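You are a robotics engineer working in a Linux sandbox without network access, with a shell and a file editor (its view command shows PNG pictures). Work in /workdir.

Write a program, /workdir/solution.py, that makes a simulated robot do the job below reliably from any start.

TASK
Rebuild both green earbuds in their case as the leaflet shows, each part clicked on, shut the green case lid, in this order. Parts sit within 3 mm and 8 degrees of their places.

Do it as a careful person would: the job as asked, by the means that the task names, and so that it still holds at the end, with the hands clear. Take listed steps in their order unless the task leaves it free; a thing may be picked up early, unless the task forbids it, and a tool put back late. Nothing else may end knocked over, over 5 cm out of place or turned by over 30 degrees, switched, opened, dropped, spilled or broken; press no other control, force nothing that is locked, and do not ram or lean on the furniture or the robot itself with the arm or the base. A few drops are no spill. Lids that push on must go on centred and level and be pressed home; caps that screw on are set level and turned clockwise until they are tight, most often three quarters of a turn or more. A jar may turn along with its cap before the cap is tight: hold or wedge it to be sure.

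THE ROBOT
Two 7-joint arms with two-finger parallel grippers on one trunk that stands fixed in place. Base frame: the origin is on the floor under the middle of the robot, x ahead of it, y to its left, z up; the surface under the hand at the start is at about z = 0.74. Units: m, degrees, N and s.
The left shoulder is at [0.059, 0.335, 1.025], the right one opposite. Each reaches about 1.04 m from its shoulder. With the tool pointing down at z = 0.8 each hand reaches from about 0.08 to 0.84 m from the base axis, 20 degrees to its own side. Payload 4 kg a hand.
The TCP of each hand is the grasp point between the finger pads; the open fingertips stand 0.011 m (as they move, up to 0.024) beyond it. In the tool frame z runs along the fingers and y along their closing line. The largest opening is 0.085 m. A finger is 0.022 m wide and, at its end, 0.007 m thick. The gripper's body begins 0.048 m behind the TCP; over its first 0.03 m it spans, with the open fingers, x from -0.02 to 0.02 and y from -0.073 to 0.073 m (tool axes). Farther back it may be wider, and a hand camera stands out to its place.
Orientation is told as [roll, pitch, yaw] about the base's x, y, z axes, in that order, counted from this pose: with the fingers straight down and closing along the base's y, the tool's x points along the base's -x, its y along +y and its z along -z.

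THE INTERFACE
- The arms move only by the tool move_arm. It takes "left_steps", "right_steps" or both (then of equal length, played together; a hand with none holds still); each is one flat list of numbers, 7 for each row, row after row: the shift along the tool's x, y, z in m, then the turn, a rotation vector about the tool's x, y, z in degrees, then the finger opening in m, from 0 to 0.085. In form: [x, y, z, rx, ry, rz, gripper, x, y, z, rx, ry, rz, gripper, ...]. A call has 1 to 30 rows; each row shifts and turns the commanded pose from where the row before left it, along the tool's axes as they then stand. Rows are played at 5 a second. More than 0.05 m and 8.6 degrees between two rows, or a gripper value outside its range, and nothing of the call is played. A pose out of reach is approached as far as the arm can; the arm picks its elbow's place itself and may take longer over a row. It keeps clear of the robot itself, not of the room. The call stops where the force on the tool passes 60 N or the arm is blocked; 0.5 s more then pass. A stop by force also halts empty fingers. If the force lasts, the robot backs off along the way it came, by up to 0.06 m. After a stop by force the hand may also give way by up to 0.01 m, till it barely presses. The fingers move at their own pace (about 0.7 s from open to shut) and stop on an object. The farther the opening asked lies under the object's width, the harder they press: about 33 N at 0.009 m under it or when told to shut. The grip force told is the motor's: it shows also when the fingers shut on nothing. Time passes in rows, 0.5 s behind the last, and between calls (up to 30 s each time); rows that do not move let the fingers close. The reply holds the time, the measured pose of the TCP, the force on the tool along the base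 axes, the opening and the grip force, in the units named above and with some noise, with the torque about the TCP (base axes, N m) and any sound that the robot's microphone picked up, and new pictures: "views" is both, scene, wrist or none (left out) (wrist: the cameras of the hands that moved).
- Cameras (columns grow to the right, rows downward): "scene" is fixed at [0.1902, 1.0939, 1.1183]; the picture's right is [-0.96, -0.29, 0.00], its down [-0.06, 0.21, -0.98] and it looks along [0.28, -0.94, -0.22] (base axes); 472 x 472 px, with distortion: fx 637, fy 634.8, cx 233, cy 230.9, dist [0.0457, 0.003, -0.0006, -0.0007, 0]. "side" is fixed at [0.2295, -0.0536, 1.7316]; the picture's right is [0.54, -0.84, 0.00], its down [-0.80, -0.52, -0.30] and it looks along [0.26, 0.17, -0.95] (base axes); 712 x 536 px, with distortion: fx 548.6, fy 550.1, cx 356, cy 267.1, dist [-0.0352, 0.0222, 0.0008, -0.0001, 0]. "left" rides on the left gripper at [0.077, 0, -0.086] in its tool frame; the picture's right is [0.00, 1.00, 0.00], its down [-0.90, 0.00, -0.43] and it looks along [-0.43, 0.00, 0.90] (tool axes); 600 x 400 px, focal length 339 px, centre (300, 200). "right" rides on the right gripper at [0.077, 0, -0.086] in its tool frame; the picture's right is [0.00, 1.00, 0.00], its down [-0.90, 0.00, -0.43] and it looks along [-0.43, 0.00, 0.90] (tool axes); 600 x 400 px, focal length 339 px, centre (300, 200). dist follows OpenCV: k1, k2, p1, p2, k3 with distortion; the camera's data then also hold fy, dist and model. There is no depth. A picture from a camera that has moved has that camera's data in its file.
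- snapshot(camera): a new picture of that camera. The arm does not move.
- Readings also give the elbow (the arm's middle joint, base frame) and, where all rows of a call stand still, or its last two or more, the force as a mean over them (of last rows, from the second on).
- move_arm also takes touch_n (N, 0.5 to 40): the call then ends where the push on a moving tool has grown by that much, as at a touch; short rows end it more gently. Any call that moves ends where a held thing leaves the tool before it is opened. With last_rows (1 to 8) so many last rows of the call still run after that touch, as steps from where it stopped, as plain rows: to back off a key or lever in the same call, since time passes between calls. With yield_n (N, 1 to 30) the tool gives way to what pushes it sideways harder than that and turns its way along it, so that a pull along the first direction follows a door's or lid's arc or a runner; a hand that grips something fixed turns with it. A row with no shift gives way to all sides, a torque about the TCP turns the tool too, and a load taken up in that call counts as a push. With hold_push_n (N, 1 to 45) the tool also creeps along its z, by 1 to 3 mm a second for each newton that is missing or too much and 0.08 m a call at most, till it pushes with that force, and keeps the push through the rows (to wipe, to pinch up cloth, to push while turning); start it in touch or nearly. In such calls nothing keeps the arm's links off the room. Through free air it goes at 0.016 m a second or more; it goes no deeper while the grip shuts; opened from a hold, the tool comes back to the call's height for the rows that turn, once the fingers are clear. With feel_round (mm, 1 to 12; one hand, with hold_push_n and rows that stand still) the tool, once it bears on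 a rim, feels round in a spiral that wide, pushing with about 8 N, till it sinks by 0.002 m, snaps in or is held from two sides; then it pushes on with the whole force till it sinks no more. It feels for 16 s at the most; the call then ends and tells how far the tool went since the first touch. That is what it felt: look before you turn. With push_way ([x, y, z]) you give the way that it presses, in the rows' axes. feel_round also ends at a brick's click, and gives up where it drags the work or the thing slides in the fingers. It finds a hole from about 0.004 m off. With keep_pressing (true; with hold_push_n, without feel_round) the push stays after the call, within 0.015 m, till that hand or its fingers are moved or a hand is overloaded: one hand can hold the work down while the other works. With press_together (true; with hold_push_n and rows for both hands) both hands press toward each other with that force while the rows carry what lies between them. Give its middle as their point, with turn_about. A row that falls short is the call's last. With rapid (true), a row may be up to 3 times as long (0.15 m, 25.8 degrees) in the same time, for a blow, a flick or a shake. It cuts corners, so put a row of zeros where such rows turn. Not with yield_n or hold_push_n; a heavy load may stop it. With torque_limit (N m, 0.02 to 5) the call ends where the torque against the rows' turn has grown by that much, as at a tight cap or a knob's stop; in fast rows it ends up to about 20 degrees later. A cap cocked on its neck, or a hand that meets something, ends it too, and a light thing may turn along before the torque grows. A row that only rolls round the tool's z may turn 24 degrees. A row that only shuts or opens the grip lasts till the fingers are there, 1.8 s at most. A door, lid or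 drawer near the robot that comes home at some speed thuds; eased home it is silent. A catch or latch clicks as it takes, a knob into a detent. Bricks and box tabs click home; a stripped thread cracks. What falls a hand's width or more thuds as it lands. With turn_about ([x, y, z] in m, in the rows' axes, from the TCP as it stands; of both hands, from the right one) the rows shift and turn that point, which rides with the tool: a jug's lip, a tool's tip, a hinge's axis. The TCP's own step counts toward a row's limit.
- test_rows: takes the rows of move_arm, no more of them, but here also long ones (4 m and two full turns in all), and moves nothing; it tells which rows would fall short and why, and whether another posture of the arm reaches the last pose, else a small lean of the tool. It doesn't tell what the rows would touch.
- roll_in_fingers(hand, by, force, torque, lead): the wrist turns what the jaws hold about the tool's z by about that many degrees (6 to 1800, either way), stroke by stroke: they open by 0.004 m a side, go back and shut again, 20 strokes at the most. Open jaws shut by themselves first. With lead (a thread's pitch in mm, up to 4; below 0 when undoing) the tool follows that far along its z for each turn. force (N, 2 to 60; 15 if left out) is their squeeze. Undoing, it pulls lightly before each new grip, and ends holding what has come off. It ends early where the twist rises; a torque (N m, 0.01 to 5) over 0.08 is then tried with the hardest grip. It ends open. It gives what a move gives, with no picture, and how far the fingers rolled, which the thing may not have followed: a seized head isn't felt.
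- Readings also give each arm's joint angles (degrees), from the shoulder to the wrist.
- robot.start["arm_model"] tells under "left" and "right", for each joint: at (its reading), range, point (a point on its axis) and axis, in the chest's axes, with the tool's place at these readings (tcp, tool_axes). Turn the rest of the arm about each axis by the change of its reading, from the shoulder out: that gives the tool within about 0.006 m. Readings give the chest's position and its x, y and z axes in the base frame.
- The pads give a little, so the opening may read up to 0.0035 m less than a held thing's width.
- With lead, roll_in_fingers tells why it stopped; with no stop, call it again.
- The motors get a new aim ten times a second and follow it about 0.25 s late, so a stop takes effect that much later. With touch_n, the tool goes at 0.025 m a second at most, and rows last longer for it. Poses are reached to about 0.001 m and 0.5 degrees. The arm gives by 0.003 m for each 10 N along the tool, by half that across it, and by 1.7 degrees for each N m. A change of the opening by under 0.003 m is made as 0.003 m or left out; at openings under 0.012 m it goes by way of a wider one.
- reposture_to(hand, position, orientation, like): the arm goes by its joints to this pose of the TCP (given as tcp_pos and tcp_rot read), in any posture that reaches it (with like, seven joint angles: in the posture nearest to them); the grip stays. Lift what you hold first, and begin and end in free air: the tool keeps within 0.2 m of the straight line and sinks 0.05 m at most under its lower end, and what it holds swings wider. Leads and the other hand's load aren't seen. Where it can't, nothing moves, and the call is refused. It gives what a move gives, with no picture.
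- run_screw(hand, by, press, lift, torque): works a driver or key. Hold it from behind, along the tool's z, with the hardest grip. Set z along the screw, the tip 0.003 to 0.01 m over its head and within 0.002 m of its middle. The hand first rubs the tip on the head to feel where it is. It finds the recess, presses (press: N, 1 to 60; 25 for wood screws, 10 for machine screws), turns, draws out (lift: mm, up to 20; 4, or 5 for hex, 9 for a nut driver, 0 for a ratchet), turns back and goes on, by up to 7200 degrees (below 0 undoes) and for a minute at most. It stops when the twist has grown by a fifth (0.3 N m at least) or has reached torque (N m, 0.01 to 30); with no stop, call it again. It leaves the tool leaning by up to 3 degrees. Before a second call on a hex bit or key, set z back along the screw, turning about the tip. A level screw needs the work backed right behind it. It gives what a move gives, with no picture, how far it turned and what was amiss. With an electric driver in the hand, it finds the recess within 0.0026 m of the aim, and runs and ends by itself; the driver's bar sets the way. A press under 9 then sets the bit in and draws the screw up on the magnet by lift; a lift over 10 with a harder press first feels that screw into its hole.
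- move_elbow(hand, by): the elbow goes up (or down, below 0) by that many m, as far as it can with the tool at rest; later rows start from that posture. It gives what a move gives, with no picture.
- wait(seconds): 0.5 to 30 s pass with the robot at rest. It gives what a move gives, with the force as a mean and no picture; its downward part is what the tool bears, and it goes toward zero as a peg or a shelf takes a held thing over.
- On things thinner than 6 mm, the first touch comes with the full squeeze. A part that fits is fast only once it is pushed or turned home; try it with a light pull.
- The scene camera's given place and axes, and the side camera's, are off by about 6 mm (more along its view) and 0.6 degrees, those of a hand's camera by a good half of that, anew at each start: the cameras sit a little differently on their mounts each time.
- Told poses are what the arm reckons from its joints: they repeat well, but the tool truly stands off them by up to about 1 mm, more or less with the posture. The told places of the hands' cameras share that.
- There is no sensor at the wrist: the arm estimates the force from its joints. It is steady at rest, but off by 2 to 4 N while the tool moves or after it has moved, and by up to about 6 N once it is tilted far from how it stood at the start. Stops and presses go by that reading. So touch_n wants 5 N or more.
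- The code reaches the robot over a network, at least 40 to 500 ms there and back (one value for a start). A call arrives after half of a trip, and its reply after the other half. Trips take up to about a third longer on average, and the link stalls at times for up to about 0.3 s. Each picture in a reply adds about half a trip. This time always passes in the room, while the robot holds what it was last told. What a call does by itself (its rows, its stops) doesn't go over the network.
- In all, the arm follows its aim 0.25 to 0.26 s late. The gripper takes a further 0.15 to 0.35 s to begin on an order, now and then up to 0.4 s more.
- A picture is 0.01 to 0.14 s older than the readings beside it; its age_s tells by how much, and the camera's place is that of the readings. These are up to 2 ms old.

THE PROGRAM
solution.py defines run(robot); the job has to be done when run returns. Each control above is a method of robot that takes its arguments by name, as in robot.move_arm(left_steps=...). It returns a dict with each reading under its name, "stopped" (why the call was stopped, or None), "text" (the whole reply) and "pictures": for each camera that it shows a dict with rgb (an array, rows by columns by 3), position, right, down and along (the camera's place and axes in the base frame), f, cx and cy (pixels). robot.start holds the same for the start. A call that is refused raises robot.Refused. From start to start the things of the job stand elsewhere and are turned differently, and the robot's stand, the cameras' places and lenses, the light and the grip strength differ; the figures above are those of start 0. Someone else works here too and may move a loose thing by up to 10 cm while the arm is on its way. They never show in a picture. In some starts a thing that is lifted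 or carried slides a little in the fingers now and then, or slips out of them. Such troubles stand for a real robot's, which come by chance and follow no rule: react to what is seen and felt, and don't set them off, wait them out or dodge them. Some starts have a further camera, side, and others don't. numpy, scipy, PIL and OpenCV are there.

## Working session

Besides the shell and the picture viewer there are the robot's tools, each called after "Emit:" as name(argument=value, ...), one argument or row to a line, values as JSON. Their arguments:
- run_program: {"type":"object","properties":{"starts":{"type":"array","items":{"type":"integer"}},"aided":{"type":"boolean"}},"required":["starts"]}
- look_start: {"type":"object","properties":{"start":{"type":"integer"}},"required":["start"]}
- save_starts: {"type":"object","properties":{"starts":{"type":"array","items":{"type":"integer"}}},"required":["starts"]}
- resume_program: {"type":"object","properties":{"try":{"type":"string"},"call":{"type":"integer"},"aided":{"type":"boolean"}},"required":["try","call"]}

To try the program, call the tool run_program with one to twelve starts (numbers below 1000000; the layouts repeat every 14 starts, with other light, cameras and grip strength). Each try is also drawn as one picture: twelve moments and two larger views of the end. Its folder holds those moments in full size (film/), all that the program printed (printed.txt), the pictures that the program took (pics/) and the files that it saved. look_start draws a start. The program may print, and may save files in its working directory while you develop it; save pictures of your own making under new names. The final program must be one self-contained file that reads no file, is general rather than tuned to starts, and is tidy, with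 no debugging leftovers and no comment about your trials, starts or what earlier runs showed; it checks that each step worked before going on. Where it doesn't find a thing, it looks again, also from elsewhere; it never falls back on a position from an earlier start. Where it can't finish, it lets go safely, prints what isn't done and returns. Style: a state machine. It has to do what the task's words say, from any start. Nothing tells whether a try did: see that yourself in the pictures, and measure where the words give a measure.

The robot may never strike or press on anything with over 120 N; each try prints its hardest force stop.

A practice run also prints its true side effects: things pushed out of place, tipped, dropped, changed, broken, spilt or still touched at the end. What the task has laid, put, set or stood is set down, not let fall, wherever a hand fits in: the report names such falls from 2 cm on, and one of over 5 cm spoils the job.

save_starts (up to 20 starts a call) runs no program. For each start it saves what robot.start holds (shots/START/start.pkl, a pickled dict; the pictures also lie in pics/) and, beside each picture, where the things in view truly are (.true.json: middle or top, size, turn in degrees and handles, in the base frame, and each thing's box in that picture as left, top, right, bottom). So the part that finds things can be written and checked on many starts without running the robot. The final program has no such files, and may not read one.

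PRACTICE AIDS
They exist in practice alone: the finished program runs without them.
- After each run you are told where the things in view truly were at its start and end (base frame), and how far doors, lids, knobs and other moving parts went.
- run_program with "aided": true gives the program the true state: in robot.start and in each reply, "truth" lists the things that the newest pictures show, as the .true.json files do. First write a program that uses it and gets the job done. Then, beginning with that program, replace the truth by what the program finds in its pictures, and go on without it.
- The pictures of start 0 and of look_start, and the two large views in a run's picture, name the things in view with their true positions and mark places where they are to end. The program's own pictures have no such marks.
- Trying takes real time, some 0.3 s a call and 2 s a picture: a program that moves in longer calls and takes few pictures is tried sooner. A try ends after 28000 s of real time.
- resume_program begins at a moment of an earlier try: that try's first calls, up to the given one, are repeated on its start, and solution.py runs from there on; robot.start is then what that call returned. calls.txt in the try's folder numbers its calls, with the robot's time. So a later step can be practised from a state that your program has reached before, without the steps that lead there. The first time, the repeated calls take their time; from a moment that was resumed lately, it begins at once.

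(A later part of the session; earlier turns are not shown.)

```bash
cd /workdir; cat src/c_see.py
```

```text
# ---------------------------------------------------------------------------------------- seeing

FOCUS, CENTRE = 339.2, np.array([299.5, 199.5])
ALL_PIXELS = np.dstack(np.meshgrid(np.arange(600), np.arange(400)))
END_REACH = np.arange(-4.5, 4.5, 0.1)
MAT_COLOUR, BENCH_COLOUR = np.array([170.0, 77.0, 55.0]), np.array([70.0, 70.0, 70.0])


def grown(mask, radius):
    """The mask dilated by radius, or eroded if that is below 0."""
    disc = cv2.getStructuringElement(cv2.MORPH_ELLIPSE, (2 * abs(radius) + 1,) * 2)
    return (cv2.dilate if radius > 0 else cv2.erode)(mask.astype(np.uint8), disc) > 0


def blobs(mask, least):
    """The connected pieces of a mask with at least that many cells, largest first."""
    count, labels, stats, _ = cv2.connectedComponentsWithStats(mask.astype(np.uint8))
    order = sorted(range(1, count), key=lambda i: -stats[i, cv2.CC_STAT_AREA])
    return [labels == i for i in order if stats[i, cv2.CC_STAT_AREA] >= least]


def sampled(image, pixels):
    return cv2.remap(image, pixels.astype(np.float32), None, cv2.INTER_LINEAR)


def to_pixels(seen):
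    return CENTRE + FOCUS * seen[..., :2] / np.maximum(seen[..., 2:], 5.0)


def coverage(rgb, core):
    """The share of each pixel that the colour of the core covers, against what lies round it."""
    def mean_over(mask):
        weight = cv2.GaussianBlur(mask.astype(np.float32), (0, 0), 2.0)
        return cv2.GaussianBlur(rgb * mask[..., None], (0, 0), 2.0) / (weight[..., None] + 1e-9)

    inner, outer = grown(core, -1), grown(core, 1)
    own = mean_over(inner + np.float32(0.05) * core)
    other = mean_over(~grown(core, 2) + np.float32(0.02) * ~core)
    share = np.sum((rgb - other) * (own - other), 2) / (np.sum((own - other) ** 2, 2) + 1)
    return np.where(grown(core, -2), 1, np.clip(share, 0, 1) * grown(outer, 1))


class Shot:
    """A picture of a hand's camera, with the place that it was taken from."""

    def __init__(self, hand, picture=None):
        picture = picture or hand.picture()
        self.rgb = picture['rgb'].astype(np.float32)
        axes = picture_axes(picture) @ hand.told_lens_axes.T
        self.tool = Frame(hand.tcp + TIP * axes[:, 2], axes)
        self.lens = Frame(self.tool.out(hand.lens_place), axes @ hand.lens_axes)
        self.opening = hand.opening
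        self.hidden = np.zeros(self.rgb.shape[:2], bool)
        for side in (-1, 1):
            inner, back = self.opening / 2, drawn_back(self.opening)
            for half, outer, near, far in ((PAD_HALF, PAD_THICK, 0, 38), (15, 34, 33, 60), (21, 34, 48, 85)):
                corners = product((-half, half), (side * inner, side * (inner + outer)), (-back - near, -back - far))
                self.hidden |= self.outline(self.tool.out(list(corners)))
        self.hidden = grown(self.hidden, 1)

    def pixels(self, points):
        return to_pixels(self.lens.into(points))

    def outline(self, points):
        mask = np.zeros(self.rgb.shape[:2], np.uint8)
        hull = cv2.convexHull(np.round(16 * self.pixels(points)).astype(np.int32))
        return cv2.fillConvexPoly(mask, hull, 1, shift=4) > 0

    def ground(self, pixels, height):
        rays = np.concatenate([(pixels - CENTRE) / FOCUS, np.ones_like(pixels[..., :1])], -1) @ self.lens.axes.T
        return self.lens.place + rays * (height - self.lens.place[2]) / np.minimum(rays[..., 2:], -0.05)

    def shows(self, points):
        return sampled((~self.hidden).astype(np.float32), self.pixels(points)[None])[0] > 0.99

    def sort_colours(self, bench):
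        """Evens out light and colour cast against the mat and the bench, then tells the colours apart."""
        off_mat = (np.abs(bench.mat.into(self.ground(ALL_PIXELS, MAT_TOP))[..., :2]) - MAT_SIZE / 2).max(2)
        ratio = self.rgb / np.where(off_mat[..., None] < 0, MAT_COLOUR, BENCH_COLOUR)
        plain = ~self.hidden & (np.abs(np.log(ratio + 1e-3)).max(2) < 0.4) & (off_mat < 200)
        gain = np.median(ratio[plain], 0) if plain.sum() > 500 else np.ones(3)
        glare = np.clip((self.rgb.max(2, keepdims=True) - 235) / 20, 0, 1)
        self.even = (self.rgb / (gain + glare * (gain.mean() - gain))).astype(np.float32)
        red, green, blue = cv2.split(cv2.GaussianBlur(self.even, (0, 0), 0.6))
        greenness = (green - red) / (green + red + 20)
        yellowness = green - blue - 0.25 * (red - green)
        is_green = (greenness > 0.05) & (yellowness > 5)
        is_green |= grown(grown(is_green, 6), -6) & (green > 150) & (greenness > -0.05)
        is_gold = (yellowness > 20) & ~grown(is_green, 2)
        is_blue = (yellowness < -16) & (green < 150)
        coloured = is_green | is_gold | is_blue
        is_grey = (greenness > -0.12) & ~coloured
        is_pale = is_grey & (green > 112) & ~grown(is_green, 1)
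        is_dark = is_grey & (green <= 112)
        is_blue |= (green < 70) & (blue > 0.6 * red + 4) & (off_mat < -2)
        self.cores = [is_green, is_green, is_gold, is_blue, is_pale, is_dark, is_gold | is_grey & (green > 80), is_grey]

        lid = grown(self.outline(bench.case.out(LID)), 2)
        shapes = [bench.case.out(np.vstack([CASE_RING, CASE_RING - 6 * UP]))]
        case = grown(sum(map(self.outline, shapes + [part.frame.out(part.kind.hull) for part in bench.built])), 2)
        prints = grown(sum(self.outline(bench.mat.out(points)) for points in PRINTS), 2) & ~coloured
        self.blind = [self.hidden | lid | unsure for unsure in (case, case, False, False, prints, prints, prints, prints)]
        floor = np.where(is_grey | coloured | is_blue, is_dark & (off_mat > -3), off_mat < 5)
        self.things = ~(floor | self.hidden | lid | case | prints)
        self.bounds = [np.ones(self.hidden.shape)] * len(self.cores)
        return self

    def compare(self, earlier):
        """Lets only what is new since an earlier picture count. Green on green shows by catching more light."""
        def blurred(image, width):
            return cv2.GaussianBlur(image, (0, 0), width)

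        new, old = (np.log(blurred(shot.even, 0.7) + 15) for shot in (self, earlier))
        pixels = earlier.pixels(self.ground(ALL_PIXELS, RIM_TOP))
        old = cv2.remap(old, pixels.astype(np.float32), None, cv2.INTER_CUBIC, borderMode=cv2.BORDER_REPLICATE)
        green = self.cores[GREEN] & earlier.cores[GREEN]
        rise = new - old - np.median((new - old)[green], 0)
        blur = PAR[0] * np.hypot(*np.gradient(old, axis=(0, 1)))
        rise = np.sign(rise) * np.maximum(np.abs(rise) - blurred(blur, 0.7), 0)
        lit = rise[..., 1] - PAR[1] * np.minimum(blurred(rise[..., 1], PAR[2]), 0)
        lit = np.maximum(lit / PAR[3] - PAR[4], np.ptp(blurred(rise, 0.8), axis=2) / 0.1 - 1)
        self.bounds = [np.clip(np.abs(rise).max(2) / 0.04 - 1, -1, 1)] * len(self.cores)
        self.bounds[GREEN], self.bounds[SHADED_GREEN] = np.clip(lit, -1, 1), np.clip(lit, 0, PAR[5])
        self.blind[GREEN] = self.blind[SHADED_GREEN] = self.hidden
        return self

    def evidence(self, point):
        """For each colour, from -1 to 1, how well the pixels round the point show it; 0 where they cannot tell."""
        half = int(FOCUS * 48 / np.linalg.norm(point - self.lens.place))
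        corner = np.clip(self.pixels(point) - half, 0, np.array(self.hidden.shape[::-1]) - 8).astype(int)
        window = np.s_[corner[1]:corner[1] + 2 * half, corner[0]:corner[0] + 2 * half]
        layers = [np.minimum(2 * coverage(self.even[window], core[window]) - 1, bound[window]) * ~blind[window]
                  for core, bound, blind in zip(self.cores, self.bounds, self.blind)]
        layers = [cv2.GaussianBlur(layer.astype(np.float32), (0, 0), 0.7) for layer in layers]
        return Evidence(self.lens, corner - 1, np.pad(layers, ((0, 0), (1, 1), (1, 1))))

    def sort_things(self):
        """Splits what is not floor into blobs that may be parts, large things, and scraps of either at an edge."""
        edge = grown(np.pad(self.hidden[1:-1, 1:-1], 1, constant_values=True), 2)
        small, large, cut = [], np.zeros_like(edge), np.zeros_like(edge)
        for blob in blobs(grown(grown(self.things, 1), -1), 20):
            if np.ptp(self.ground(np.argwhere(blob)[:, ::-1], MAT_TOP), axis=0).max() > 85:
                large |= blob
            elif (blob & edge).any():
                cut |= blob
            else:
                small.append(blob)
        return small, large, cut


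Evidence = namedtuple('Evidence', 'lens corner layers')
Part = namedtuple('Part', 'kind frame score match')


def strongest_edges(rgb, pixels, normals, reach):
    """Where, and how strongly, the colour changes most along each normal."""
    steps = np.arange(-reach - 1, reach + 1.01, 0.25)
    lines = pixels[:, None] + steps[:, None] * normals[:, None]
    along = normals[:, None, ::-1] * [-1, 1]
    profile = sum(sampled(rgb, lines + k * along) for k in (-1, 0, 1)) / 3
    change = gaussian_filter1d(np.linalg.norm(profile[:, 8:] - profile[:, :-8], axis=2), 1.5, axis=1)
    steps, rows = steps[4:-4], np.arange(len(pixels))
    peak = np.argmax(change * np.exp(-(steps / reach) ** 2 / 2), 1)
    for _ in range(4):
        peak = np.clip(peak, 1, len(steps) - 2)
        before, best, after = (change[rows, peak + k] for k in (-1, 0, 1))
        found = steps[peak] + 0.25 * np.clip((before - after) / np.minimum(2 * (before - 2 * best + after), -1e-6), -1, 1)
        peak = peak + np.argmax([before, best, after], 0) - 1
    return pixels + found[:, None] * normals, best


def fit_edges(shots, drawn, values, reaches, trust):
    """Finds the values at which the edges drawn(shot, values) lie on those of the pictures.

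    An edge is a pair of pixels close together. Also gives the share of the edges that were found.
    """
    start = values
    for reach in reaches:
        targets = []
        for shot in shots:
            pixels, onward = drawn(shot, values)
            normals = unit(onward - pixels)[:, ::-1] * [1, -1]
            found, strength = strongest_edges(shot.rgb, pixels, normals, reach)
            targets.append((shot, found, normals * np.clip(strength / 40, 0, 1)[:, None]))

        def misses(trial):
            return np.concatenate([np.sum((drawn(shot, trial)[0] - found) * normals, 1)
                                   for shot, found, normals in targets] + [(trial - start) * trust])

        values = least_squares(misses, values, loss='cauchy', f_scale=reach / 6).x
    weights = np.concatenate([np.linalg.norm(normals, axis=1) for _, _, normals in targets])
    return values, np.mean((np.abs(misses(values)[:len(weights)]) < 0.7 * weights) & (weights > 0.25))


def finger_edges(opening):
    """Points on the outline of the finger pads, and points just beside them, in the tool's frame."""
    inner, outer, tip = opening / 2 + 0.09, opening / 2 + 6.59, -4.03 - drawn_back(opening)
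    top, half = tip - 33.95, 11.04
    lines = [((half, inner + 1.5, tip), (half, outer, tip), 5), ((half, outer, tip), (half, outer + 0.12, top), 14),
             ((-11, inner, tip - 2), (-11, inner, top), 14), ((half, inner + 2, top), (half, outer, top), 4)]
    shares = [np.linspace(0.12, 0.88, count)[:, None] for _, _, count in lines]
    return [np.vstack([(np.add(a, (share + ahead) * np.subtract(b, a))) * [1, side, 1]
                       for (a, b, _), share in zip(lines, shares) for side in (-1, 1)]) for ahead in (0, 0.01)]


def fit_lens(hand, shots):
    """Corrects the camera's mount until the fingers show where they are."""
    def mount(values):
        return Frame(hand.lens_place + values[3:], hand.lens_axes @ spin('xyz', values[:3]))

    def drawn(shot, values):
        return [to_pixels(mount(values).into(points)) for points in finger_edges(shot.opening)]

    shifts = np.array(list(product(np.arange(-6, 6.1, 0.75), np.arange(-6, 6.1, 0.75), np.arange(-15, 15.1, 1.5))))
    lined_up = 0
    for shot in shots:
        redness = cv2.GaussianBlur(np.clip(shot.rgb[..., 0] - shot.rgb[..., 1], 20, 50), (0, 0), 2.0)
        seen = mount(np.zeros(6)).into(finger_edges(shot.opening)[0])
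        lined_up += sampled(np.hypot(*np.gradient(redness)), to_pixels(seen - shifts[:, None])).sum(1)
    start = np.r_[0, 0, 0, hand.lens_axes @ shifts[np.argmax(lined_up)]]
    values, share = fit_edges(shots, drawn, start, (5, 4, 3, 2, 2), np.repeat([0.5, 0.03], 3))
    return mount(values), share


def fit_outline(shots, ring, guess, reaches, keep):
    """The frame on the bench in which the kept points of a ring lie on edges of the pictures."""
    ends = ring, ring + 0.02 * (np.roll(ring, -1, 0) - np.roll(ring, 1, 0))
    kept = {shot: keep & shot.shows(guess.out(ring)) for shot in shots}

    def drawn(shot, values):
        return [shot.pixels(on_bench(*values).out(points[kept[shot]])) for points in ends]

    shots = [shot for shot in shots if kept[shot].sum() > 8]
    if not shots:
        return guess, 0.0
    values, share = fit_edges(shots, drawn, np.array([*guess.place[:2], guess.yaw]), reaches, 0.02)
    return on_bench(*values), share


def red_patch(shot):
    """The outline on the bench of the largest red patch of a picture, if there is one."""
    red, green, blue = cv2.split(cv2.GaussianBlur(shot.rgb, (0, 0), 1.0))
    for patch in blobs((red > 1.6 * green + 5) & (red > 1.6 * blue) & (green < 2.2 * blue), 2500):
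        return shot.ground(np.argwhere(patch)[::7, ::-1], MAT_TOP)[:, :2].astype(np.float32)


def agreement(kind, places, turns, views, skip=1):
    """The area, in square mm a view, that speaks for each pose less that which speaks against it; and their sum."""
    score, area = 0.0, 0.0
    points, normals = kind.points[::skip], skip * kind.normals[::skip]
    skyward = np.clip(2.5 * turns[:, 2].astype(np.float32) @ unit(normals).T - 0.75, 0, 1)
    weights = np.where(kind.metal[::skip], skyward, np.float32(1))
    colours = kind.colours[::skip] + ((kind.colours[::skip] == GREEN) & (skyward < 0.3))
    for lens, corner, layers in views:
        axes = np.swapaxes(lens.axes.T @ turns, 1, 2).astype(np.float32)
        seen = points @ axes + lens.into(places).astype(np.float32)[:, None]
        eyes = np.einsum('kij,ki->kj', turns, unit(lens.place - places)).astype(np.float32)
        facing = weights * np.maximum(eyes @ normals.T, 0)
        pixels = np.clip(to_pixels(seen) - corner, 0, np.array(layers.shape[:0:-1]) - 1)
        pixels[..., 1] += colours * layers.shape[1]
        shown = facing * sampled(layers.reshape(-1, layers.shape[2]), pixels)
        score, area = score + shown.sum(1), area + np.abs(shown).sum(1)
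    return score / len(views), area / len(views)


def climb(kind, views, poses, start, steps):
    """Betters the values that poses(values) turns into places and turns, until the pictures agree best."""
    probes = np.vstack([np.zeros(len(start)), np.diag(steps), -np.diag(steps)])

    def cost(scaled):
        places, turns, penalty = poses(start + scaled * steps + probes)
        costs = penalty - agreement(kind, places, turns, views)[0]
        return float(costs[0]), (costs[1:len(start) + 1] - costs[len(start) + 1:]).astype(float) / 2

    best = minimize(cost, np.zeros(len(start)), jac=True, method='L-BFGS-B',
                    options={'maxfun': 40, 'ftol': 1e-4, 'gtol': 0.01, 'maxls': 5})
    places, turns, _ = poses((start + best.x * steps)[None])
    score, area = agreement(kind, places, turns, views)
    return Part(kind, Frame(places[0], turns[0]), -best.fun, score[0] / max(area[0], 15.0))


def lowest(kind, turns):
    return (turns[:, 2] @ kind.hull.T).min(1)


def fit_lying(kind, views, middles, floor, tilt=0.0):
    """The best pose, starting from these middles, for a part that lies on the floor, rolled over by tilt."""
    def poses(values):
        turns = spin('z', values[:, 2:]) @ spin('x', tilt)
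        places = np.c_[values[:, :2] - (turns @ kind.middle)[:, :2], floor - lowest(kind, turns)]
        return places, turns, 0.0

    period = kind.symmetry if tilt in (0, 180) else 360
    trials = np.array([(*middle[:2], yaw) for middle in middles for yaw in np.arange(0, max(period, 1), 20.0)])
    start = trials[np.argmax(agreement(kind, *poses(trials)[:2], views[:2], skip=7)[0])]
    return climb(kind, views, poses, start, np.array([0.25, 0.25, 1.5]))


def fit_free(part, views, floor, roll=0.0):
    """The best pose near that of the part, however it leans."""
    kind, middle = part.kind, part.frame.out(part.kind.middle)
    axes = part.frame.axes @ spin('x', roll)
    middle[2] = max(middle[2], floor - lowest(kind, axes[None])[0] + (axes @ kind.middle)[2])

    def poses(values):
        turns = axes @ Rotation.from_rotvec(values[:, 3:], degrees=True).as_matrix()
        places = values[:, :3] - turns @ kind.middle
        sunk = np.maximum(floor - 0.3 - places[:, 2] - lowest(kind, turns), 0)
        lean = np.degrees(np.arccos(np.clip(turns[:, 2] @ part.frame.axes[2], -1, 1)))
        return places, turns, 10 * sunk ** 2 + 0.002 * abs(part.score) * np.hypot(lean, 2)

    steps = np.array([0.25, 0.25, 0.35, *np.degrees(0.7 / np.hypot(np.roll(kind.size, 1), np.roll(kind.size, 2)))])
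    return climb(kind, views, poses, np.r_[middle, 0, 0, 0], steps)


def fit_shifted(part, views):
    """The part shifted over the floor as fits best."""
    def poses(values):
        return part.frame.place + values @ np.eye(2, 3), np.tile(part.frame.axes, (len(values), 1, 1)), 0.0

    return climb(part.kind, views, poses, np.zeros(2), np.full(2, 0.25))


def end_lines(kind, frame, lens):
    """Two short lines along a part, outward through the ends of its outline as seen from the lens."""
    rows = to_pixels(lens.into(frame.out(kind.hull)))[:, 1]
    ends = kind.hull[[rows.argmin(), rows.argmax()]] * [1, 0, 1]
    return frame.out(ends[:, None] + np.sign(ends[:, None] * [1, 0, 0]) * END_REACH[:, None])


def slide_in_fingers(shot, kind, held):
    """How far toward the camera's far side each end of a held part shows, against the red of the mat."""
    lines = end_lines(kind, shot.tool.carrying(held), shot.lens)
    redness = cv2.blur(shot.even[..., 0] - shot.even[..., 1], (5, 1))
    rises = gaussian_filter1d(sampled(redness, shot.pixels(lines)), 4, axis=1, order=1)
    return np.where(rises.max(1) > 1.5, END_REACH[rises.argmax(1)] * [-1, 1], np.inf)


def likelihood(part):
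    """The score, less a little for a part that is not the right way up."""
    return part.score - 0.1 * abs(part.score) * (part.frame.tilt > 45)


def middle_of(part):
    return part.frame.out(part.kind.middle)


def around(point, reach):
    return point + np.array(list(product((-reach, 0, reach), (-reach, 0, reach), (0,))))


def lying_fits(mark, views, middles, floor):
    return [fit_lying(kind, views, middles, floor, roll) for kind in LEAFLET_ORDER if kind.mark == mark for roll in kind.rolls]


def identify(shot, blob, shots, bench):
    """The part that explains a blob best, in the pictures that show its place."""
    seen = shot.ground(np.argwhere(blob)[:, ::-1], MAT_TOP + 1)
    point = seen.mean(0)
    near = sorted(shots, key=lambda other: (other is not shot, np.linalg.norm(other.lens.place - point)))
    views = [other.evidence(point) for other in near if other.shows(point[None])[0]][:3]
    middles = 3.0 * np.unique(np.round(seen[:, :2] / 3.0), axis=0)
    for mark in (GREEN, BLUE, LIGHT):
        if shot.cores[mark][blob].mean() > 0.2:
            return max(lying_fits(mark, views, middles, bench.floor(point)), key=likelihood)


def find_parts(shots, bench):
    """All loose parts that the pictures show, the surest first."""
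    spots = [(shot, blob, shot.ground(np.argwhere(blob).mean(0)[::-1], MAT_TOP))
             for shot in shots for blob in shot.sort_things()[0]]
    parts = []
    for shot, blob, point in sorted(spots, key=lambda spot: np.linalg.norm(spot[0].lens.place - spot[2])):
        pixel_area = (np.linalg.norm(shot.lens.place - point) / FOCUS) ** 2
        while bench.clutter.under(point, 7) < BENCH + 18 and shot.shows(point[None])[0]:
            explained = sum((shot.outline(part.frame.out(part.kind.hull)) for part in parts), np.zeros(blob.shape))
            rest = blobs(blob & ~grown(explained, 3), 25 / pixel_area)
            part = rest and identify(shot, rest[0], shots, bench)
            if (not part or part.match < (-0.2 if part.kind is BOARD else 0.18) or abs(part.score) < 1
                    or any(np.linalg.norm(middle_of(part) - middle_of(other)) < 5 for other in parts)):
                break
            parts.append(part)
    return sorted(parts, key=lambda part: -part.match)


def examine(part, shots, bench):
    """The part as close pictures show it, and whether it stands upright by itself on an even floor."""
    point = middle_of(part)
    views, floor = [shot.evidence(point) for shot in shots], bench.floor(point)
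    fits = lying_fits(part.kind.mark, views, around(point, 2.5), floor)
    lying = max(fits, key=likelihood)
    if np.all(np.abs(bench.relief(without=part).under(lying.frame.out(lying.kind.points), 1) - floor) < 0.1):
        upright = lying.frame.tilt < 1
        return (lying if upright or not lying.kind.round else fit_free(lying, views, floor)), upright
    fits = [fit for fit in fits if fit.kind is lying.kind]
    floor = min(bench.floor(corner) for corner in lying.frame.out(lying.kind.hull))
    leaning = [fit_free(fit, views, floor) for fit in fits] + [fit_free(fits[0], views, floor, roll) for roll in (-45, 45)]
    return max(leaning, key=likelihood), False


def find_fallen(kind, shots, bench, chance):
    """The pose of a part that has come to lie in or by the case, from pictures compared with earlier ones.

    Poses are drawn by lot, then again and again more closely round the best ones.
    """
    case, relief, count = bench.case, bench.relief(), 20000
    views = [shot.evidence(case.out([-8, 0, 15])) for shot in shots]
    grid = case.out(list(product(range(-48, 36, 2), range(-44, 45, 2), range(6, 34, 3))))
    seen = [sampled(layers[kind.mark], to_pixels(lens.into(grid))[None] - corner)[0] for lens, corner, layers in views]
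    odds = np.maximum(np.mean(seen, 0), 0.01).astype(float) ** 3
    middles = chance.choice(grid, count, p=odds / odds.sum()) + chance.normal(0, 1, (count, 3)) * [kind.size[0] / 5, 3, 1]
    angles = np.c_[chance.choice(kind.rolls + (0, 0), count), np.zeros(count), case.yaw + chance.uniform(-180, 180, count)]
    angles[::2, 2] = case.yaw + chance.normal(0, 8, count // 2) * (1 + 30 * kind.round)
    scatter = np.r_[1, 1, 1, np.degrees(2 / np.hypot(np.roll(kind.size, 1), np.roll(kind.size, 2)))]
    values = np.c_[middles, angles + chance.normal(0, 2, (count, 3)) * scatter[3:]]
    for width, kept in ((2.0, 400), (1.4, 200), (1.0, 100), (0.7, 60), (0.5, 30), (0.3, 20), (0, 1)):
        turns = spin('xyz', values[:, 3:])
        places = values[:, :3] - turns @ kind.middle
        points = kind.points[::23] @ np.swapaxes(turns, 1, 2) + places[:, None]
        afloat = np.maximum((points[..., 2] - relief.under(points, 1)).min(1), 0)
        sunk = np.maximum(relief.under(points, 0) - points[..., 2], 0).mean(1)
        scores = agreement(kind, places, turns, views, skip=7 if width > 1 else 3)[0] - PAR[6] * afloat ** 2 - PAR[7] * sunk
        best = np.argsort(-scores)[:kept]
        values = np.repeat(values[best], 20, 0) + chance.normal(0, width, (20 * kept, 6)) * scatter
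    return Part(kind, Frame(places[best[0]], turns[best[0]]), scores.max(), 1.0)


class Relief:
    """Heights over a grid of square millimetres."""
    SHAPE = (850, 1150)

    def __init__(self, corner, heights):
        self.corner, self.widened = corner, {0: heights.astype(np.float32)}

    def cells(self, points):
        cells = (points[..., :2] - self.corner).astype(int)
        return np.clip(cells[..., 0], 0, self.SHAPE[0] - 1), np.clip(cells[..., 1], 0, self.SHAPE[1] - 1)

    def plus(self, *clouds):
        heights = self.widened[0].copy()
        for points in clouds:
            np.maximum.at(heights, self.cells(points), points[:, 2].astype(np.float32))
        return Relief(self.corner, heights)

    def under(self, points, margin):
        """The greatest height within the margin round each point."""
        if margin not in self.widened:
            disc = np.hypot(*np.mgrid[-margin:margin + 1, -margin:margin + 1]) < margin + 0.5
            self.widened[margin] = cv2.dilate(self.widened[0], disc.astype(np.uint8))
        return self.widened[margin][self.cells(points)]


class Bench:
    """What is known of the mat, the case, the parts and whatever else is in the way."""

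    def __init__(self, mat):
        self.mat, self.case = mat, Frame(mat.out(CASE_ON_MAT), mat.axes)
        self.clutter = Relief(mat.place[:2] - (420, 650), np.full(Relief.SHAPE, BENCH))
        self.loose, self.built = [], []
        self.mat_points = np.vstack([plate(MAT_SIZE, 0, 0, MAT_TOP - BENCH), fixture_points()])
        self.case_points = case_points()

    def floor(self, point):
        return MAT_TOP if np.all(np.abs(self.mat.into(point)[:2]) < MAT_SIZE / 2) else BENCH

    def is_in_case(self, part):
        return np.all(np.abs(self.case.into(part.frame.out(part.kind.hull))[:, :2]) < CASE_SIZE / 2 - 3, 1).any()

    def relief(self, without=None):
        parts = [part.frame.out(part.kind.points) for part in self.loose + self.built if part is not without]
        return self.clutter.plus(self.mat.out(self.mat_points), self.case.out(self.case_points), *parts)

    def map_clutter(self, shots):
        """Guesses heights for all that is not seen to be open floor.

        Thin things lie low, a bright sheet may lean up steeply, other wide things rise at once.
        """
        places = np.dstack([*(np.indices(Relief.SHAPE) + self.clutter.corner[:, None, None]), np.full(Relief.SHAPE, BENCH)])
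        nearest, seen = np.full(Relief.SHAPE, np.inf), np.zeros((*Relief.SHAPE, 3), np.float32)
        for shot in shots:
            _, large, cut = shot.sort_things()
            layers = sampled(np.dstack([~(shot.hidden | cut), ~large, shot.even.min(2) > 95]).astype(np.float32), shot.pixels(places))
            distance = np.where(layers[..., 0] > 0.99, np.linalg.norm(places - shot.lens.place, axis=2), np.inf)
            seen[distance < nearest] = layers[distance < nearest]
            nearest = np.minimum(nearest, distance)
        on_mat = self.mat.into(places)[..., :2]
        free = (seen[..., 1] > 0.5) & (np.abs(on_mat) < MAT_SIZE / 2 + 275).all(2)
        free &= grown(blobs(grown(free, -15), 0)[0], 21)
        wide = grown(grown(~free, -12), 15) & ~free
        sheet = grown(grown(grown(seen[..., 2] > 0.5, 2), -10), 30) | (on_mat[..., 0] < -MAT_SIZE[0] / 2)
        depth = cv2.distanceTransform(wide.astype(np.uint8), cv2.DIST_L2, 5)
        self.clutter = Relief(self.clutter.corner, BENCH + ~free * np.minimum(9 + 42 * (wide & ~sheet) + 1.8 * depth, 170))
```

```bash
cd /workdir; cat src/d_plan.py
```

```text
# -------------------------------------------------------------------------------------- planning

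CARRY = 38.0                # height of the fingertips over the bench on the way
GATE = np.array([-75.0, 0.0, CARRY])    # in front of the case, in its frame
WIDE_BERTH, CLOSE_BERTH = 7, 4
PITCHES = (-35, -22, -12, 0, 12, 22, 35, 48, 62)

Grip = namedtuple('Grip', 'hand pose opening squeeze floor lift held')


@lru_cache(64)
def hand_points(opening, fingers=True):
    """The hand as a stack of level slices, in the tool's frame."""
    half = opening / 2
    slices = [(0, -11, 11, half + 7), (16, -11, 11, half + 7)] * fingers
    slices += [(33, -11, 11, half + 7), (40, -15, 15, half + 19), (47, -15, 15, half + 31), (68, -20, 20, max(half + 31, 55)),
               (88, -20, 20, 71), (98, 30, 95, 48), (102, -46, 46, 66), (150, -48, 95, 55), (220, -50, 50, 50)]
    return np.array([(x, y, -height) for height, low, high, side in slices
                     for x in np.linspace(low, high, int((high - low) / 9) + 2)
                     for y in np.linspace(-side, side, int(side / 4.5) + 2)])


@lru_cache(64)
def pad_points(width, opening):
    """The ends and edges of both pads, all the way from open to shut on a part, in the tool's frame."""
    profile = [(x, 0.0) for x in np.linspace(-PAD_HALF, PAD_HALF, 16)]
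    profile += [(side * PAD_HALF, -height) for side in (-1, 1) for height in np.arange(1.5, 34, 2)]
    return np.array([(x, side * y, z) for x, z in profile for side in (-1, 1)
                     for y in np.arange(opening / 2 + PAD_THICK, width / 2, -1.6)])


def keeps_off(relief, points, margin):
    return np.all(points[..., 2] > relief.under(points, margin) + margin, axis=-1)


def is_clear(relief, cloud, pose, margin=WIDE_BERTH):
    return keeps_off(relief, tool_at(pose).out(cloud), margin)


def find_route(hand, start, goal, cloud, relief, case):
    """Poses that lead up from start, clear of everything and as low as may be, to a pose over the goal."""
    corners = case.out([(-80, 0, 0), (-80, 95, 0), (-80, -95, 0), (15, 105, 0), (15, -105, 0), (100, 105, 0), (100, -105, 0)])
    legs = {}

    def passable(a, b, margin):
        key = (*a, *b, margin)
        if key not in legs:
            legs[key] = all(hand.reaches(pose) and is_clear(relief, cloud, pose, margin) for pose in [a, b] + between(a, b, 8.0))
        return legs[key]

    for rise, margin in [*product((CARRY, 48), (WIDE_BERTH, CLOSE_BERTH)), *product((65, 90, 130, 185), (WIDE_BERTH,))]:
        height = BENCH + rise
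        first, last = at_least(start, height), at_least(goal, height)
        early, late = ([pose_at([*corner[:2], height], *end[3:]) for corner in corners] for end in (start, goal))
        detours = [[early[a], late[a], late[b]] for a, b in product(range(len(corners)), repeat=2)]
        detours += [[early[a], early[b], late[b]] for a, b in product(range(len(corners)), repeat=2) if a != b]
        routes = [np.array([first, *detour, last]) for detour in [[]] + detours]
        for route in sorted(routes, key=lambda route: np.linalg.norm(np.diff(route[:, :3], axis=0), axis=1).sum()):
            if all(passable(a, b, margin) for a, b in zip(route, route[1:])):
                return [route[0]] + [b for a, b in zip(route, route[1:]) if np.abs(a - b).max() > 0.1]
    return None


def lens_over(hand, place, relief=None):
    """A pose that brings the camera to this place, leaning no more than the arm's reach asks."""
    for pitch in (0, -10, -20, -30):
        pose = pose_at(place - attitude(0, pitch) @ hand.lens_place, 0, pitch)
        if hand.reaches(pose) and (relief is None or is_clear(relief, hand_points(WIDE_OPEN), pose)):
            return pose
    return None


def look_poses(hand, part, relief):
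    """Poses from which the camera sees a part, the best first, each with its line of sight."""
    point, cloud, options = middle_of(part), hand_points(WIDE_OPEN), []
    spots = part.frame.out(part.kind.middle + np.outer([-0.45, 0, 0.45], [part.kind.size[0], 0, 0]))
    for yaw, pitch, distance, pixel in product(hand.sign * np.array([0, 45, 90, 135, 180, 270]), (0, -12, -25),
                                               (158, 205, 265), ((155, 85), (445, 85), (300, 240))):
        axes = attitude(yaw, pitch)
        sight = axes @ hand.lens_axes @ unit(np.append(pixel - CENTRE, FOCUS))
        pose = pose_at(point - distance * sight - axes @ hand.lens_place, yaw, pitch)
        if hand.reaches(pose) and is_clear(relief, cloud, pose):
            rays = spots[:, None] - np.arange(1.0, 110)[:, None] * sight
            blocked = (relief.under(rays, 0) > rays[..., 2] + 1).any(1).mean()
            slant = np.degrees(np.arccos(-sight[2]))
            if blocked < 0.7:
                options.append((distance / 50 + abs(yaw) / 50 - pitch / 12 + max(0, slant - 35) / 6 + 5 * blocked, pose, sight))
    return [option[1:] for option in sorted(options, key=lambda option: option[0])]


def can_see(hand, part, relief):
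    """Whether this hand's camera can look at the part from two sides."""
    sights = [sight for _, sight in look_poses(hand, part, relief)]
    return any(sights[0] @ sight < 0.9 for sight in sights)


def grip_point(kind):
    """Where in the tool's frame a part's origin is when it is held by its recipe."""
    return np.array([PAD_HALF if kind.recipe.pitch else 0.0, 0.0, kind.recipe.lift])


def seat_of(kind, well, case):
    return Frame(case.out([kind.seat[0], well, kind.seat[1]]), case.axes)


def is_seated(part, well, case):
    """Whether a part lies in that seat, home or not."""
    kind, offset = part.kind, seat_of(part.kind, well, case).seeing(part.frame)
    return (np.all(np.abs(offset.place) < [2.2, 2.2, 3]) and offset.tilt < 12
            and (kind.round or abs(wrap(offset.yaw, kind.symmetry)) < 8))


def seating_pose(kind, well, case, held=None):
    """The pose at which the hand holds a part in its seat."""
    offset = attitude(case.yaw, kind.recipe.pitch) @ (grip_point(kind) if held is None else held)
    return pose_at(seat_of(kind, well, case).place - offset, case.yaw, kind.recipe.pitch)


def serves_case(hand, kind, case):
    return all(hand.reaches(shifted(seating_pose(kind, well, case), [4, 0, 30])) for well in WELLS)


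def recipe_grips(hand, part, relief):
    """The grips with which an upright part can go straight into its seat, the best first."""
    kind, recipe, floor = part.kind, part.kind.recipe, part.frame.place[2]
    yaws = np.arange(0, 360, 15.0) if kind.round else part.frame.yaw + np.arange(0, 360, kind.symmetry)
    options = []
    for yaw, narrowing in product(hand.own_yaw(yaws), (0, 2.5)):
        opening = max(recipe.opening - narrowing, 12)
        pose = pose_at(part.frame.place - attitude(yaw, recipe.pitch) @ grip_point(kind), yaw, recipe.pitch)
        pads = tool_at(shifted(pose, -recipe.lift * UP)).out(pad_points(recipe.squeeze + 2, opening))
        room = [margin for margin in (1, 2, 4) if np.all(relief.under(pads, margin) < np.maximum(pads[:, 2] - 0.7, floor + 0.1))]
        if room and hand.reaches(pose) and is_clear(relief, hand_points(opening, False), pose, CLOSE_BERTH):
            level = Frame(part.frame.place, spin('z', yaw))
            grip = Grip(hand, pose, opening, recipe.squeeze, floor, recipe.lift, tool_at(pose).seeing(level))
            options.append((abs(yaw) / 90 + narrowing / 2 - len(room), grip))
    return [grip for _, grip in sorted(options, key=lambda option: option[0])]


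def holds_on(part):
    """Ways to close the fingers on a part: their heading, the points between them, and how far they will turn it."""
    kind, lean, all_round = part.kind, part.frame.axes[:, 2], np.arange(0, 360, 30.0)
    if kind.round:
        yaws = np.degrees(np.arctan2(lean[1], lean[0])) + np.array([0, 180]) if 12 < part.frame.tilt < 168 else all_round
        return [(yaw, kind.handle, 0) for yaw in yaws]
    holds = [(part.frame.yaw + turn + twist, kind.handle, twist) for turn in (0, 180) for twist in (0, -15, 15, -30, 30)]
    if kind is BODY:
        return holds + [(yaw, ~kind.handle, 0) for yaw in all_round]
    return holds + [(part.frame.yaw + turn, kind.handle, 0) for turn in (90, 270)]


def flanks_of(points, yaw):
    """Where the two pads meet these points; a short flank counts only with its middle."""
    across, ahead = attitude(yaw)[:, 1], attitude(yaw)[:, 0]
    flanks = [points[side * points @ across > (side * points @ across).max() - 0.5] for side in (-1, 1)]
    return [flank - (np.ptp(flank @ ahead) < 10) * np.outer((flank - flank.mean(0)) @ ahead, ahead) for flank in flanks]


def best_release(part, pose):
    """The lean at which to set a part down that was taken at this pose, and how far it is from ideal."""
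    held = tool_at(pose).seeing(part.frame)
    options = []
    for pitch in PITCHES:
        frame = Frame(np.zeros(3), attitude(0, pitch)).carrying(held)
        drop = frame.out(part.kind.hull)[:, 2].min() + PAD_HALF * abs(np.sin(np.radians(pitch)))
        flaw = np.interp(frame.tilt, (0, 30, 58, 115, 135), (0, 0.35, 3, 3.2, 6)) + np.interp(drop, (2, 18, 21), (0, 2, 9))
        options.append((flaw + 0.006 * abs(pitch), pitch))
    return min(options)


def moving_grips(hand, part, relief):
    """Grips for taking a part, however it lies, to an open spot: (worth, grip, lean for setting it down)."""
    return [option for yaw, handle, twist in holds_on(part) for option in grips_along(hand, part, relief, hand.own_yaw(yaw), handle, twist)]


def grips_along(hand, part, relief, yaw, handle, twist):
    """Slides the pads along one heading at every lean, each time as low as they can go, and rates their hold."""
    kind, across = part.kind, attitude(yaw)[:, 1]
    floor = relief.under(part.frame.out(kind.hull), 0).min()
    relief = relief.plus(part.frame.out(kind.points[~handle])) if kind is BODY else relief
    span = np.ptp(part.frame.out(kind.points[handle]) @ across)
    axes = spin('z', twist) @ part.frame.axes
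    part = part._replace(frame=Frame(part.frame.place, axes))
    flanks = flanks_of(part.frame.out(kind.points[handle]), yaw)
    near, far = (flank.mean(0) for flank in flanks)
    width = np.ptp(kind.points[handle], axis=0)[np.argmax(np.abs(across @ axes))]
    squeeze = width - (3.2 if width > 8 else 1.3)
    handicap = 0.03 * abs(twist) + 3 * max(0, abs(far - near)[2] / width - 0.3)
    places = (near + far) / 2 * [1, 1, 0] + np.outer(np.arange(-21, 21.1, 1.5), attitude(yaw)[:, 0])
    for pitch, (slack, margin, price) in product(PITCHES, ((8, 2, 0.0), (7, 1, 0.5), (4.5, 1, 1.1))):
        if kind is BOARD and pitch == 0:
            continue
        axes, opening = attitude(yaw, pitch), span + slack
        pads = places[:, None] + pad_points(width, opening) @ axes.T
        under, lift = relief.under(pads, margin), min(kind.recipe.lift, 1.3 if pitch else np.inf)
        least = floor + lift - pads[0, :, 2].min()
        heights = np.maximum((under + 0.7 * (under > floor + 0.1) - pads[..., 2]).max(1), least)
        tips = places + heights[:, None] * UP
        inside = [np.minimum(-seen[..., 2], PAD_HALF - np.abs(seen[..., 0])) for seen in ((flank - tips[:, None]) @ axes for flank in flanks)]
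        depth, cover = np.minimum(*[side.max(1) for side in inside]), np.minimum(*[(side > 0).mean(1) for side in inside])
        worths = np.minimum(depth, 3) + cover - price - handicap - 0.006 * abs(pitch)
        fitting = np.flatnonzero(depth > 0.8)
        fitting = fitting[keeps_off(relief, tips[fitting, None] + hand_points(opening, False) @ axes.T, CLOSE_BERTH)]
        for i in fitting[np.argsort(-worths[fitting])][:12:2]:
            pose = pose_at(tips[i], yaw, pitch)
            if hand.reaches(pose):
                flaw, release = best_release(part, pose)
                touches = floor if heights[i] < least + 0.05 else None
                yield worths[i] - flaw, Grip(hand, pose, opening, squeeze, touches, lift, tool_at(pose).seeing(part.frame)), release


def open_spots(bench, relief, room):
    """Places with an even floor all round them, the handiest first."""
    heights = relief.plus(bench.mat.out(PRINTS[0] + UP)).widened[0]
    spots = []
    for floor in (MAT_TOP, BENCH):
        clearing = cv2.distanceTransform((np.abs(heights - floor) < 0.1).astype(np.uint8), cv2.DIST_L2, 5)
        for x, y in product(range(-180, 1, 10), range(-160, 161, 10)):
            spot = bench.case.out([x, y, floor - BENCH])
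            if clearing[relief.cells(spot)] > room:
                cost = np.hypot(x - GATE[0], y) / 100 + 1.2 * (floor == BENCH) - min(clearing[relief.cells(spot)], 36) / 25
                spots.append((cost, spot))
    return [spot for _, spot in sorted(spots, key=lambda spot: spot[0])]


def showing_pose(hand, kind, held, bench, relief):
    """A pose near the case in which both ends of the held part show against the bare mat, if there is one."""
    marked = relief.plus(bench.mat.out(PRINTS[0] + UP))
    for x, y in sorted(product(range(-110, -39, 5), range(-150, 151, 10)), key=lambda spot: np.hypot(spot[0] - GATE[0], spot[1])):
        pose = pose_at(bench.case.out([x, y, CARRY]), bench.case.yaw, kind.recipe.pitch)
        lens = tool_at(pose).carrying(Frame(hand.lens_place, hand.lens_axes))
        rays = end_lines(kind, tool_at(pose).carrying(held), lens)[:, len(END_REACH) // 4::5] - lens.place
        behind = lens.place + rays * (MAT_TOP - lens.place[2]) / rays[..., 2:]
        bare = np.all(marked.under(behind, 4) == MAT_TOP) and np.all(marked.under(behind, 0) == MAT_TOP)
        if bare and hand.reaches(pose) and is_clear(relief, hand_points(20), pose):
            return pose
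    return None


def release_poses(hand, kind, held, pitch, bench, relief):
    """Poses that set a held part down on an open spot, handy for taking it again, the best first."""
    cloud, options, spots = hand_points(34, False), [], []
    for spot in open_spots(bench, relief, max(23.5, kind.size[0] / 2 + 6)):
        if len(spots) < 8 and all(np.linalg.norm(spot - other) > 25 for other in spots):
            spots.append(spot)
    for (rank, spot), yaw in product(enumerate(spots), hand.own_yaw(np.arange(0, 360, 30.0))):
        frame = Frame(np.zeros(3), attitude(yaw, pitch)).carrying(held)
        lowest_point = min(frame.out(kind.hull)[:, 2].min(), -PAD_HALF * abs(np.sin(np.radians(pitch))))
        pose = pose_at(spot - [*frame.out(kind.middle)[:2], lowest_point], yaw, pitch)
        heading = 0 if kind.round else wrap(frame.yaw, kind.symmetry)
        if hand.reaches(pose) and is_clear(relief, cloud, pose, CLOSE_BERTH):
            options.append((rank / 3 + abs(heading) / 60 + abs(yaw) / 400, pose))
    return [pose for _, pose in sorted(options, key=lambda option: option[0])]


def lid_pushing_pose(case, angle, gap=0.0):
    """Where the edge of the shut fingertips lies on the back of the lid at this angle."""
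    return pose_at(case.out(spin('y', angle) @ [-48, 0, LID_DEPTH + 1 + gap] + HINGE + [PAD_HALF, 0, 0]), case.yaw)
```

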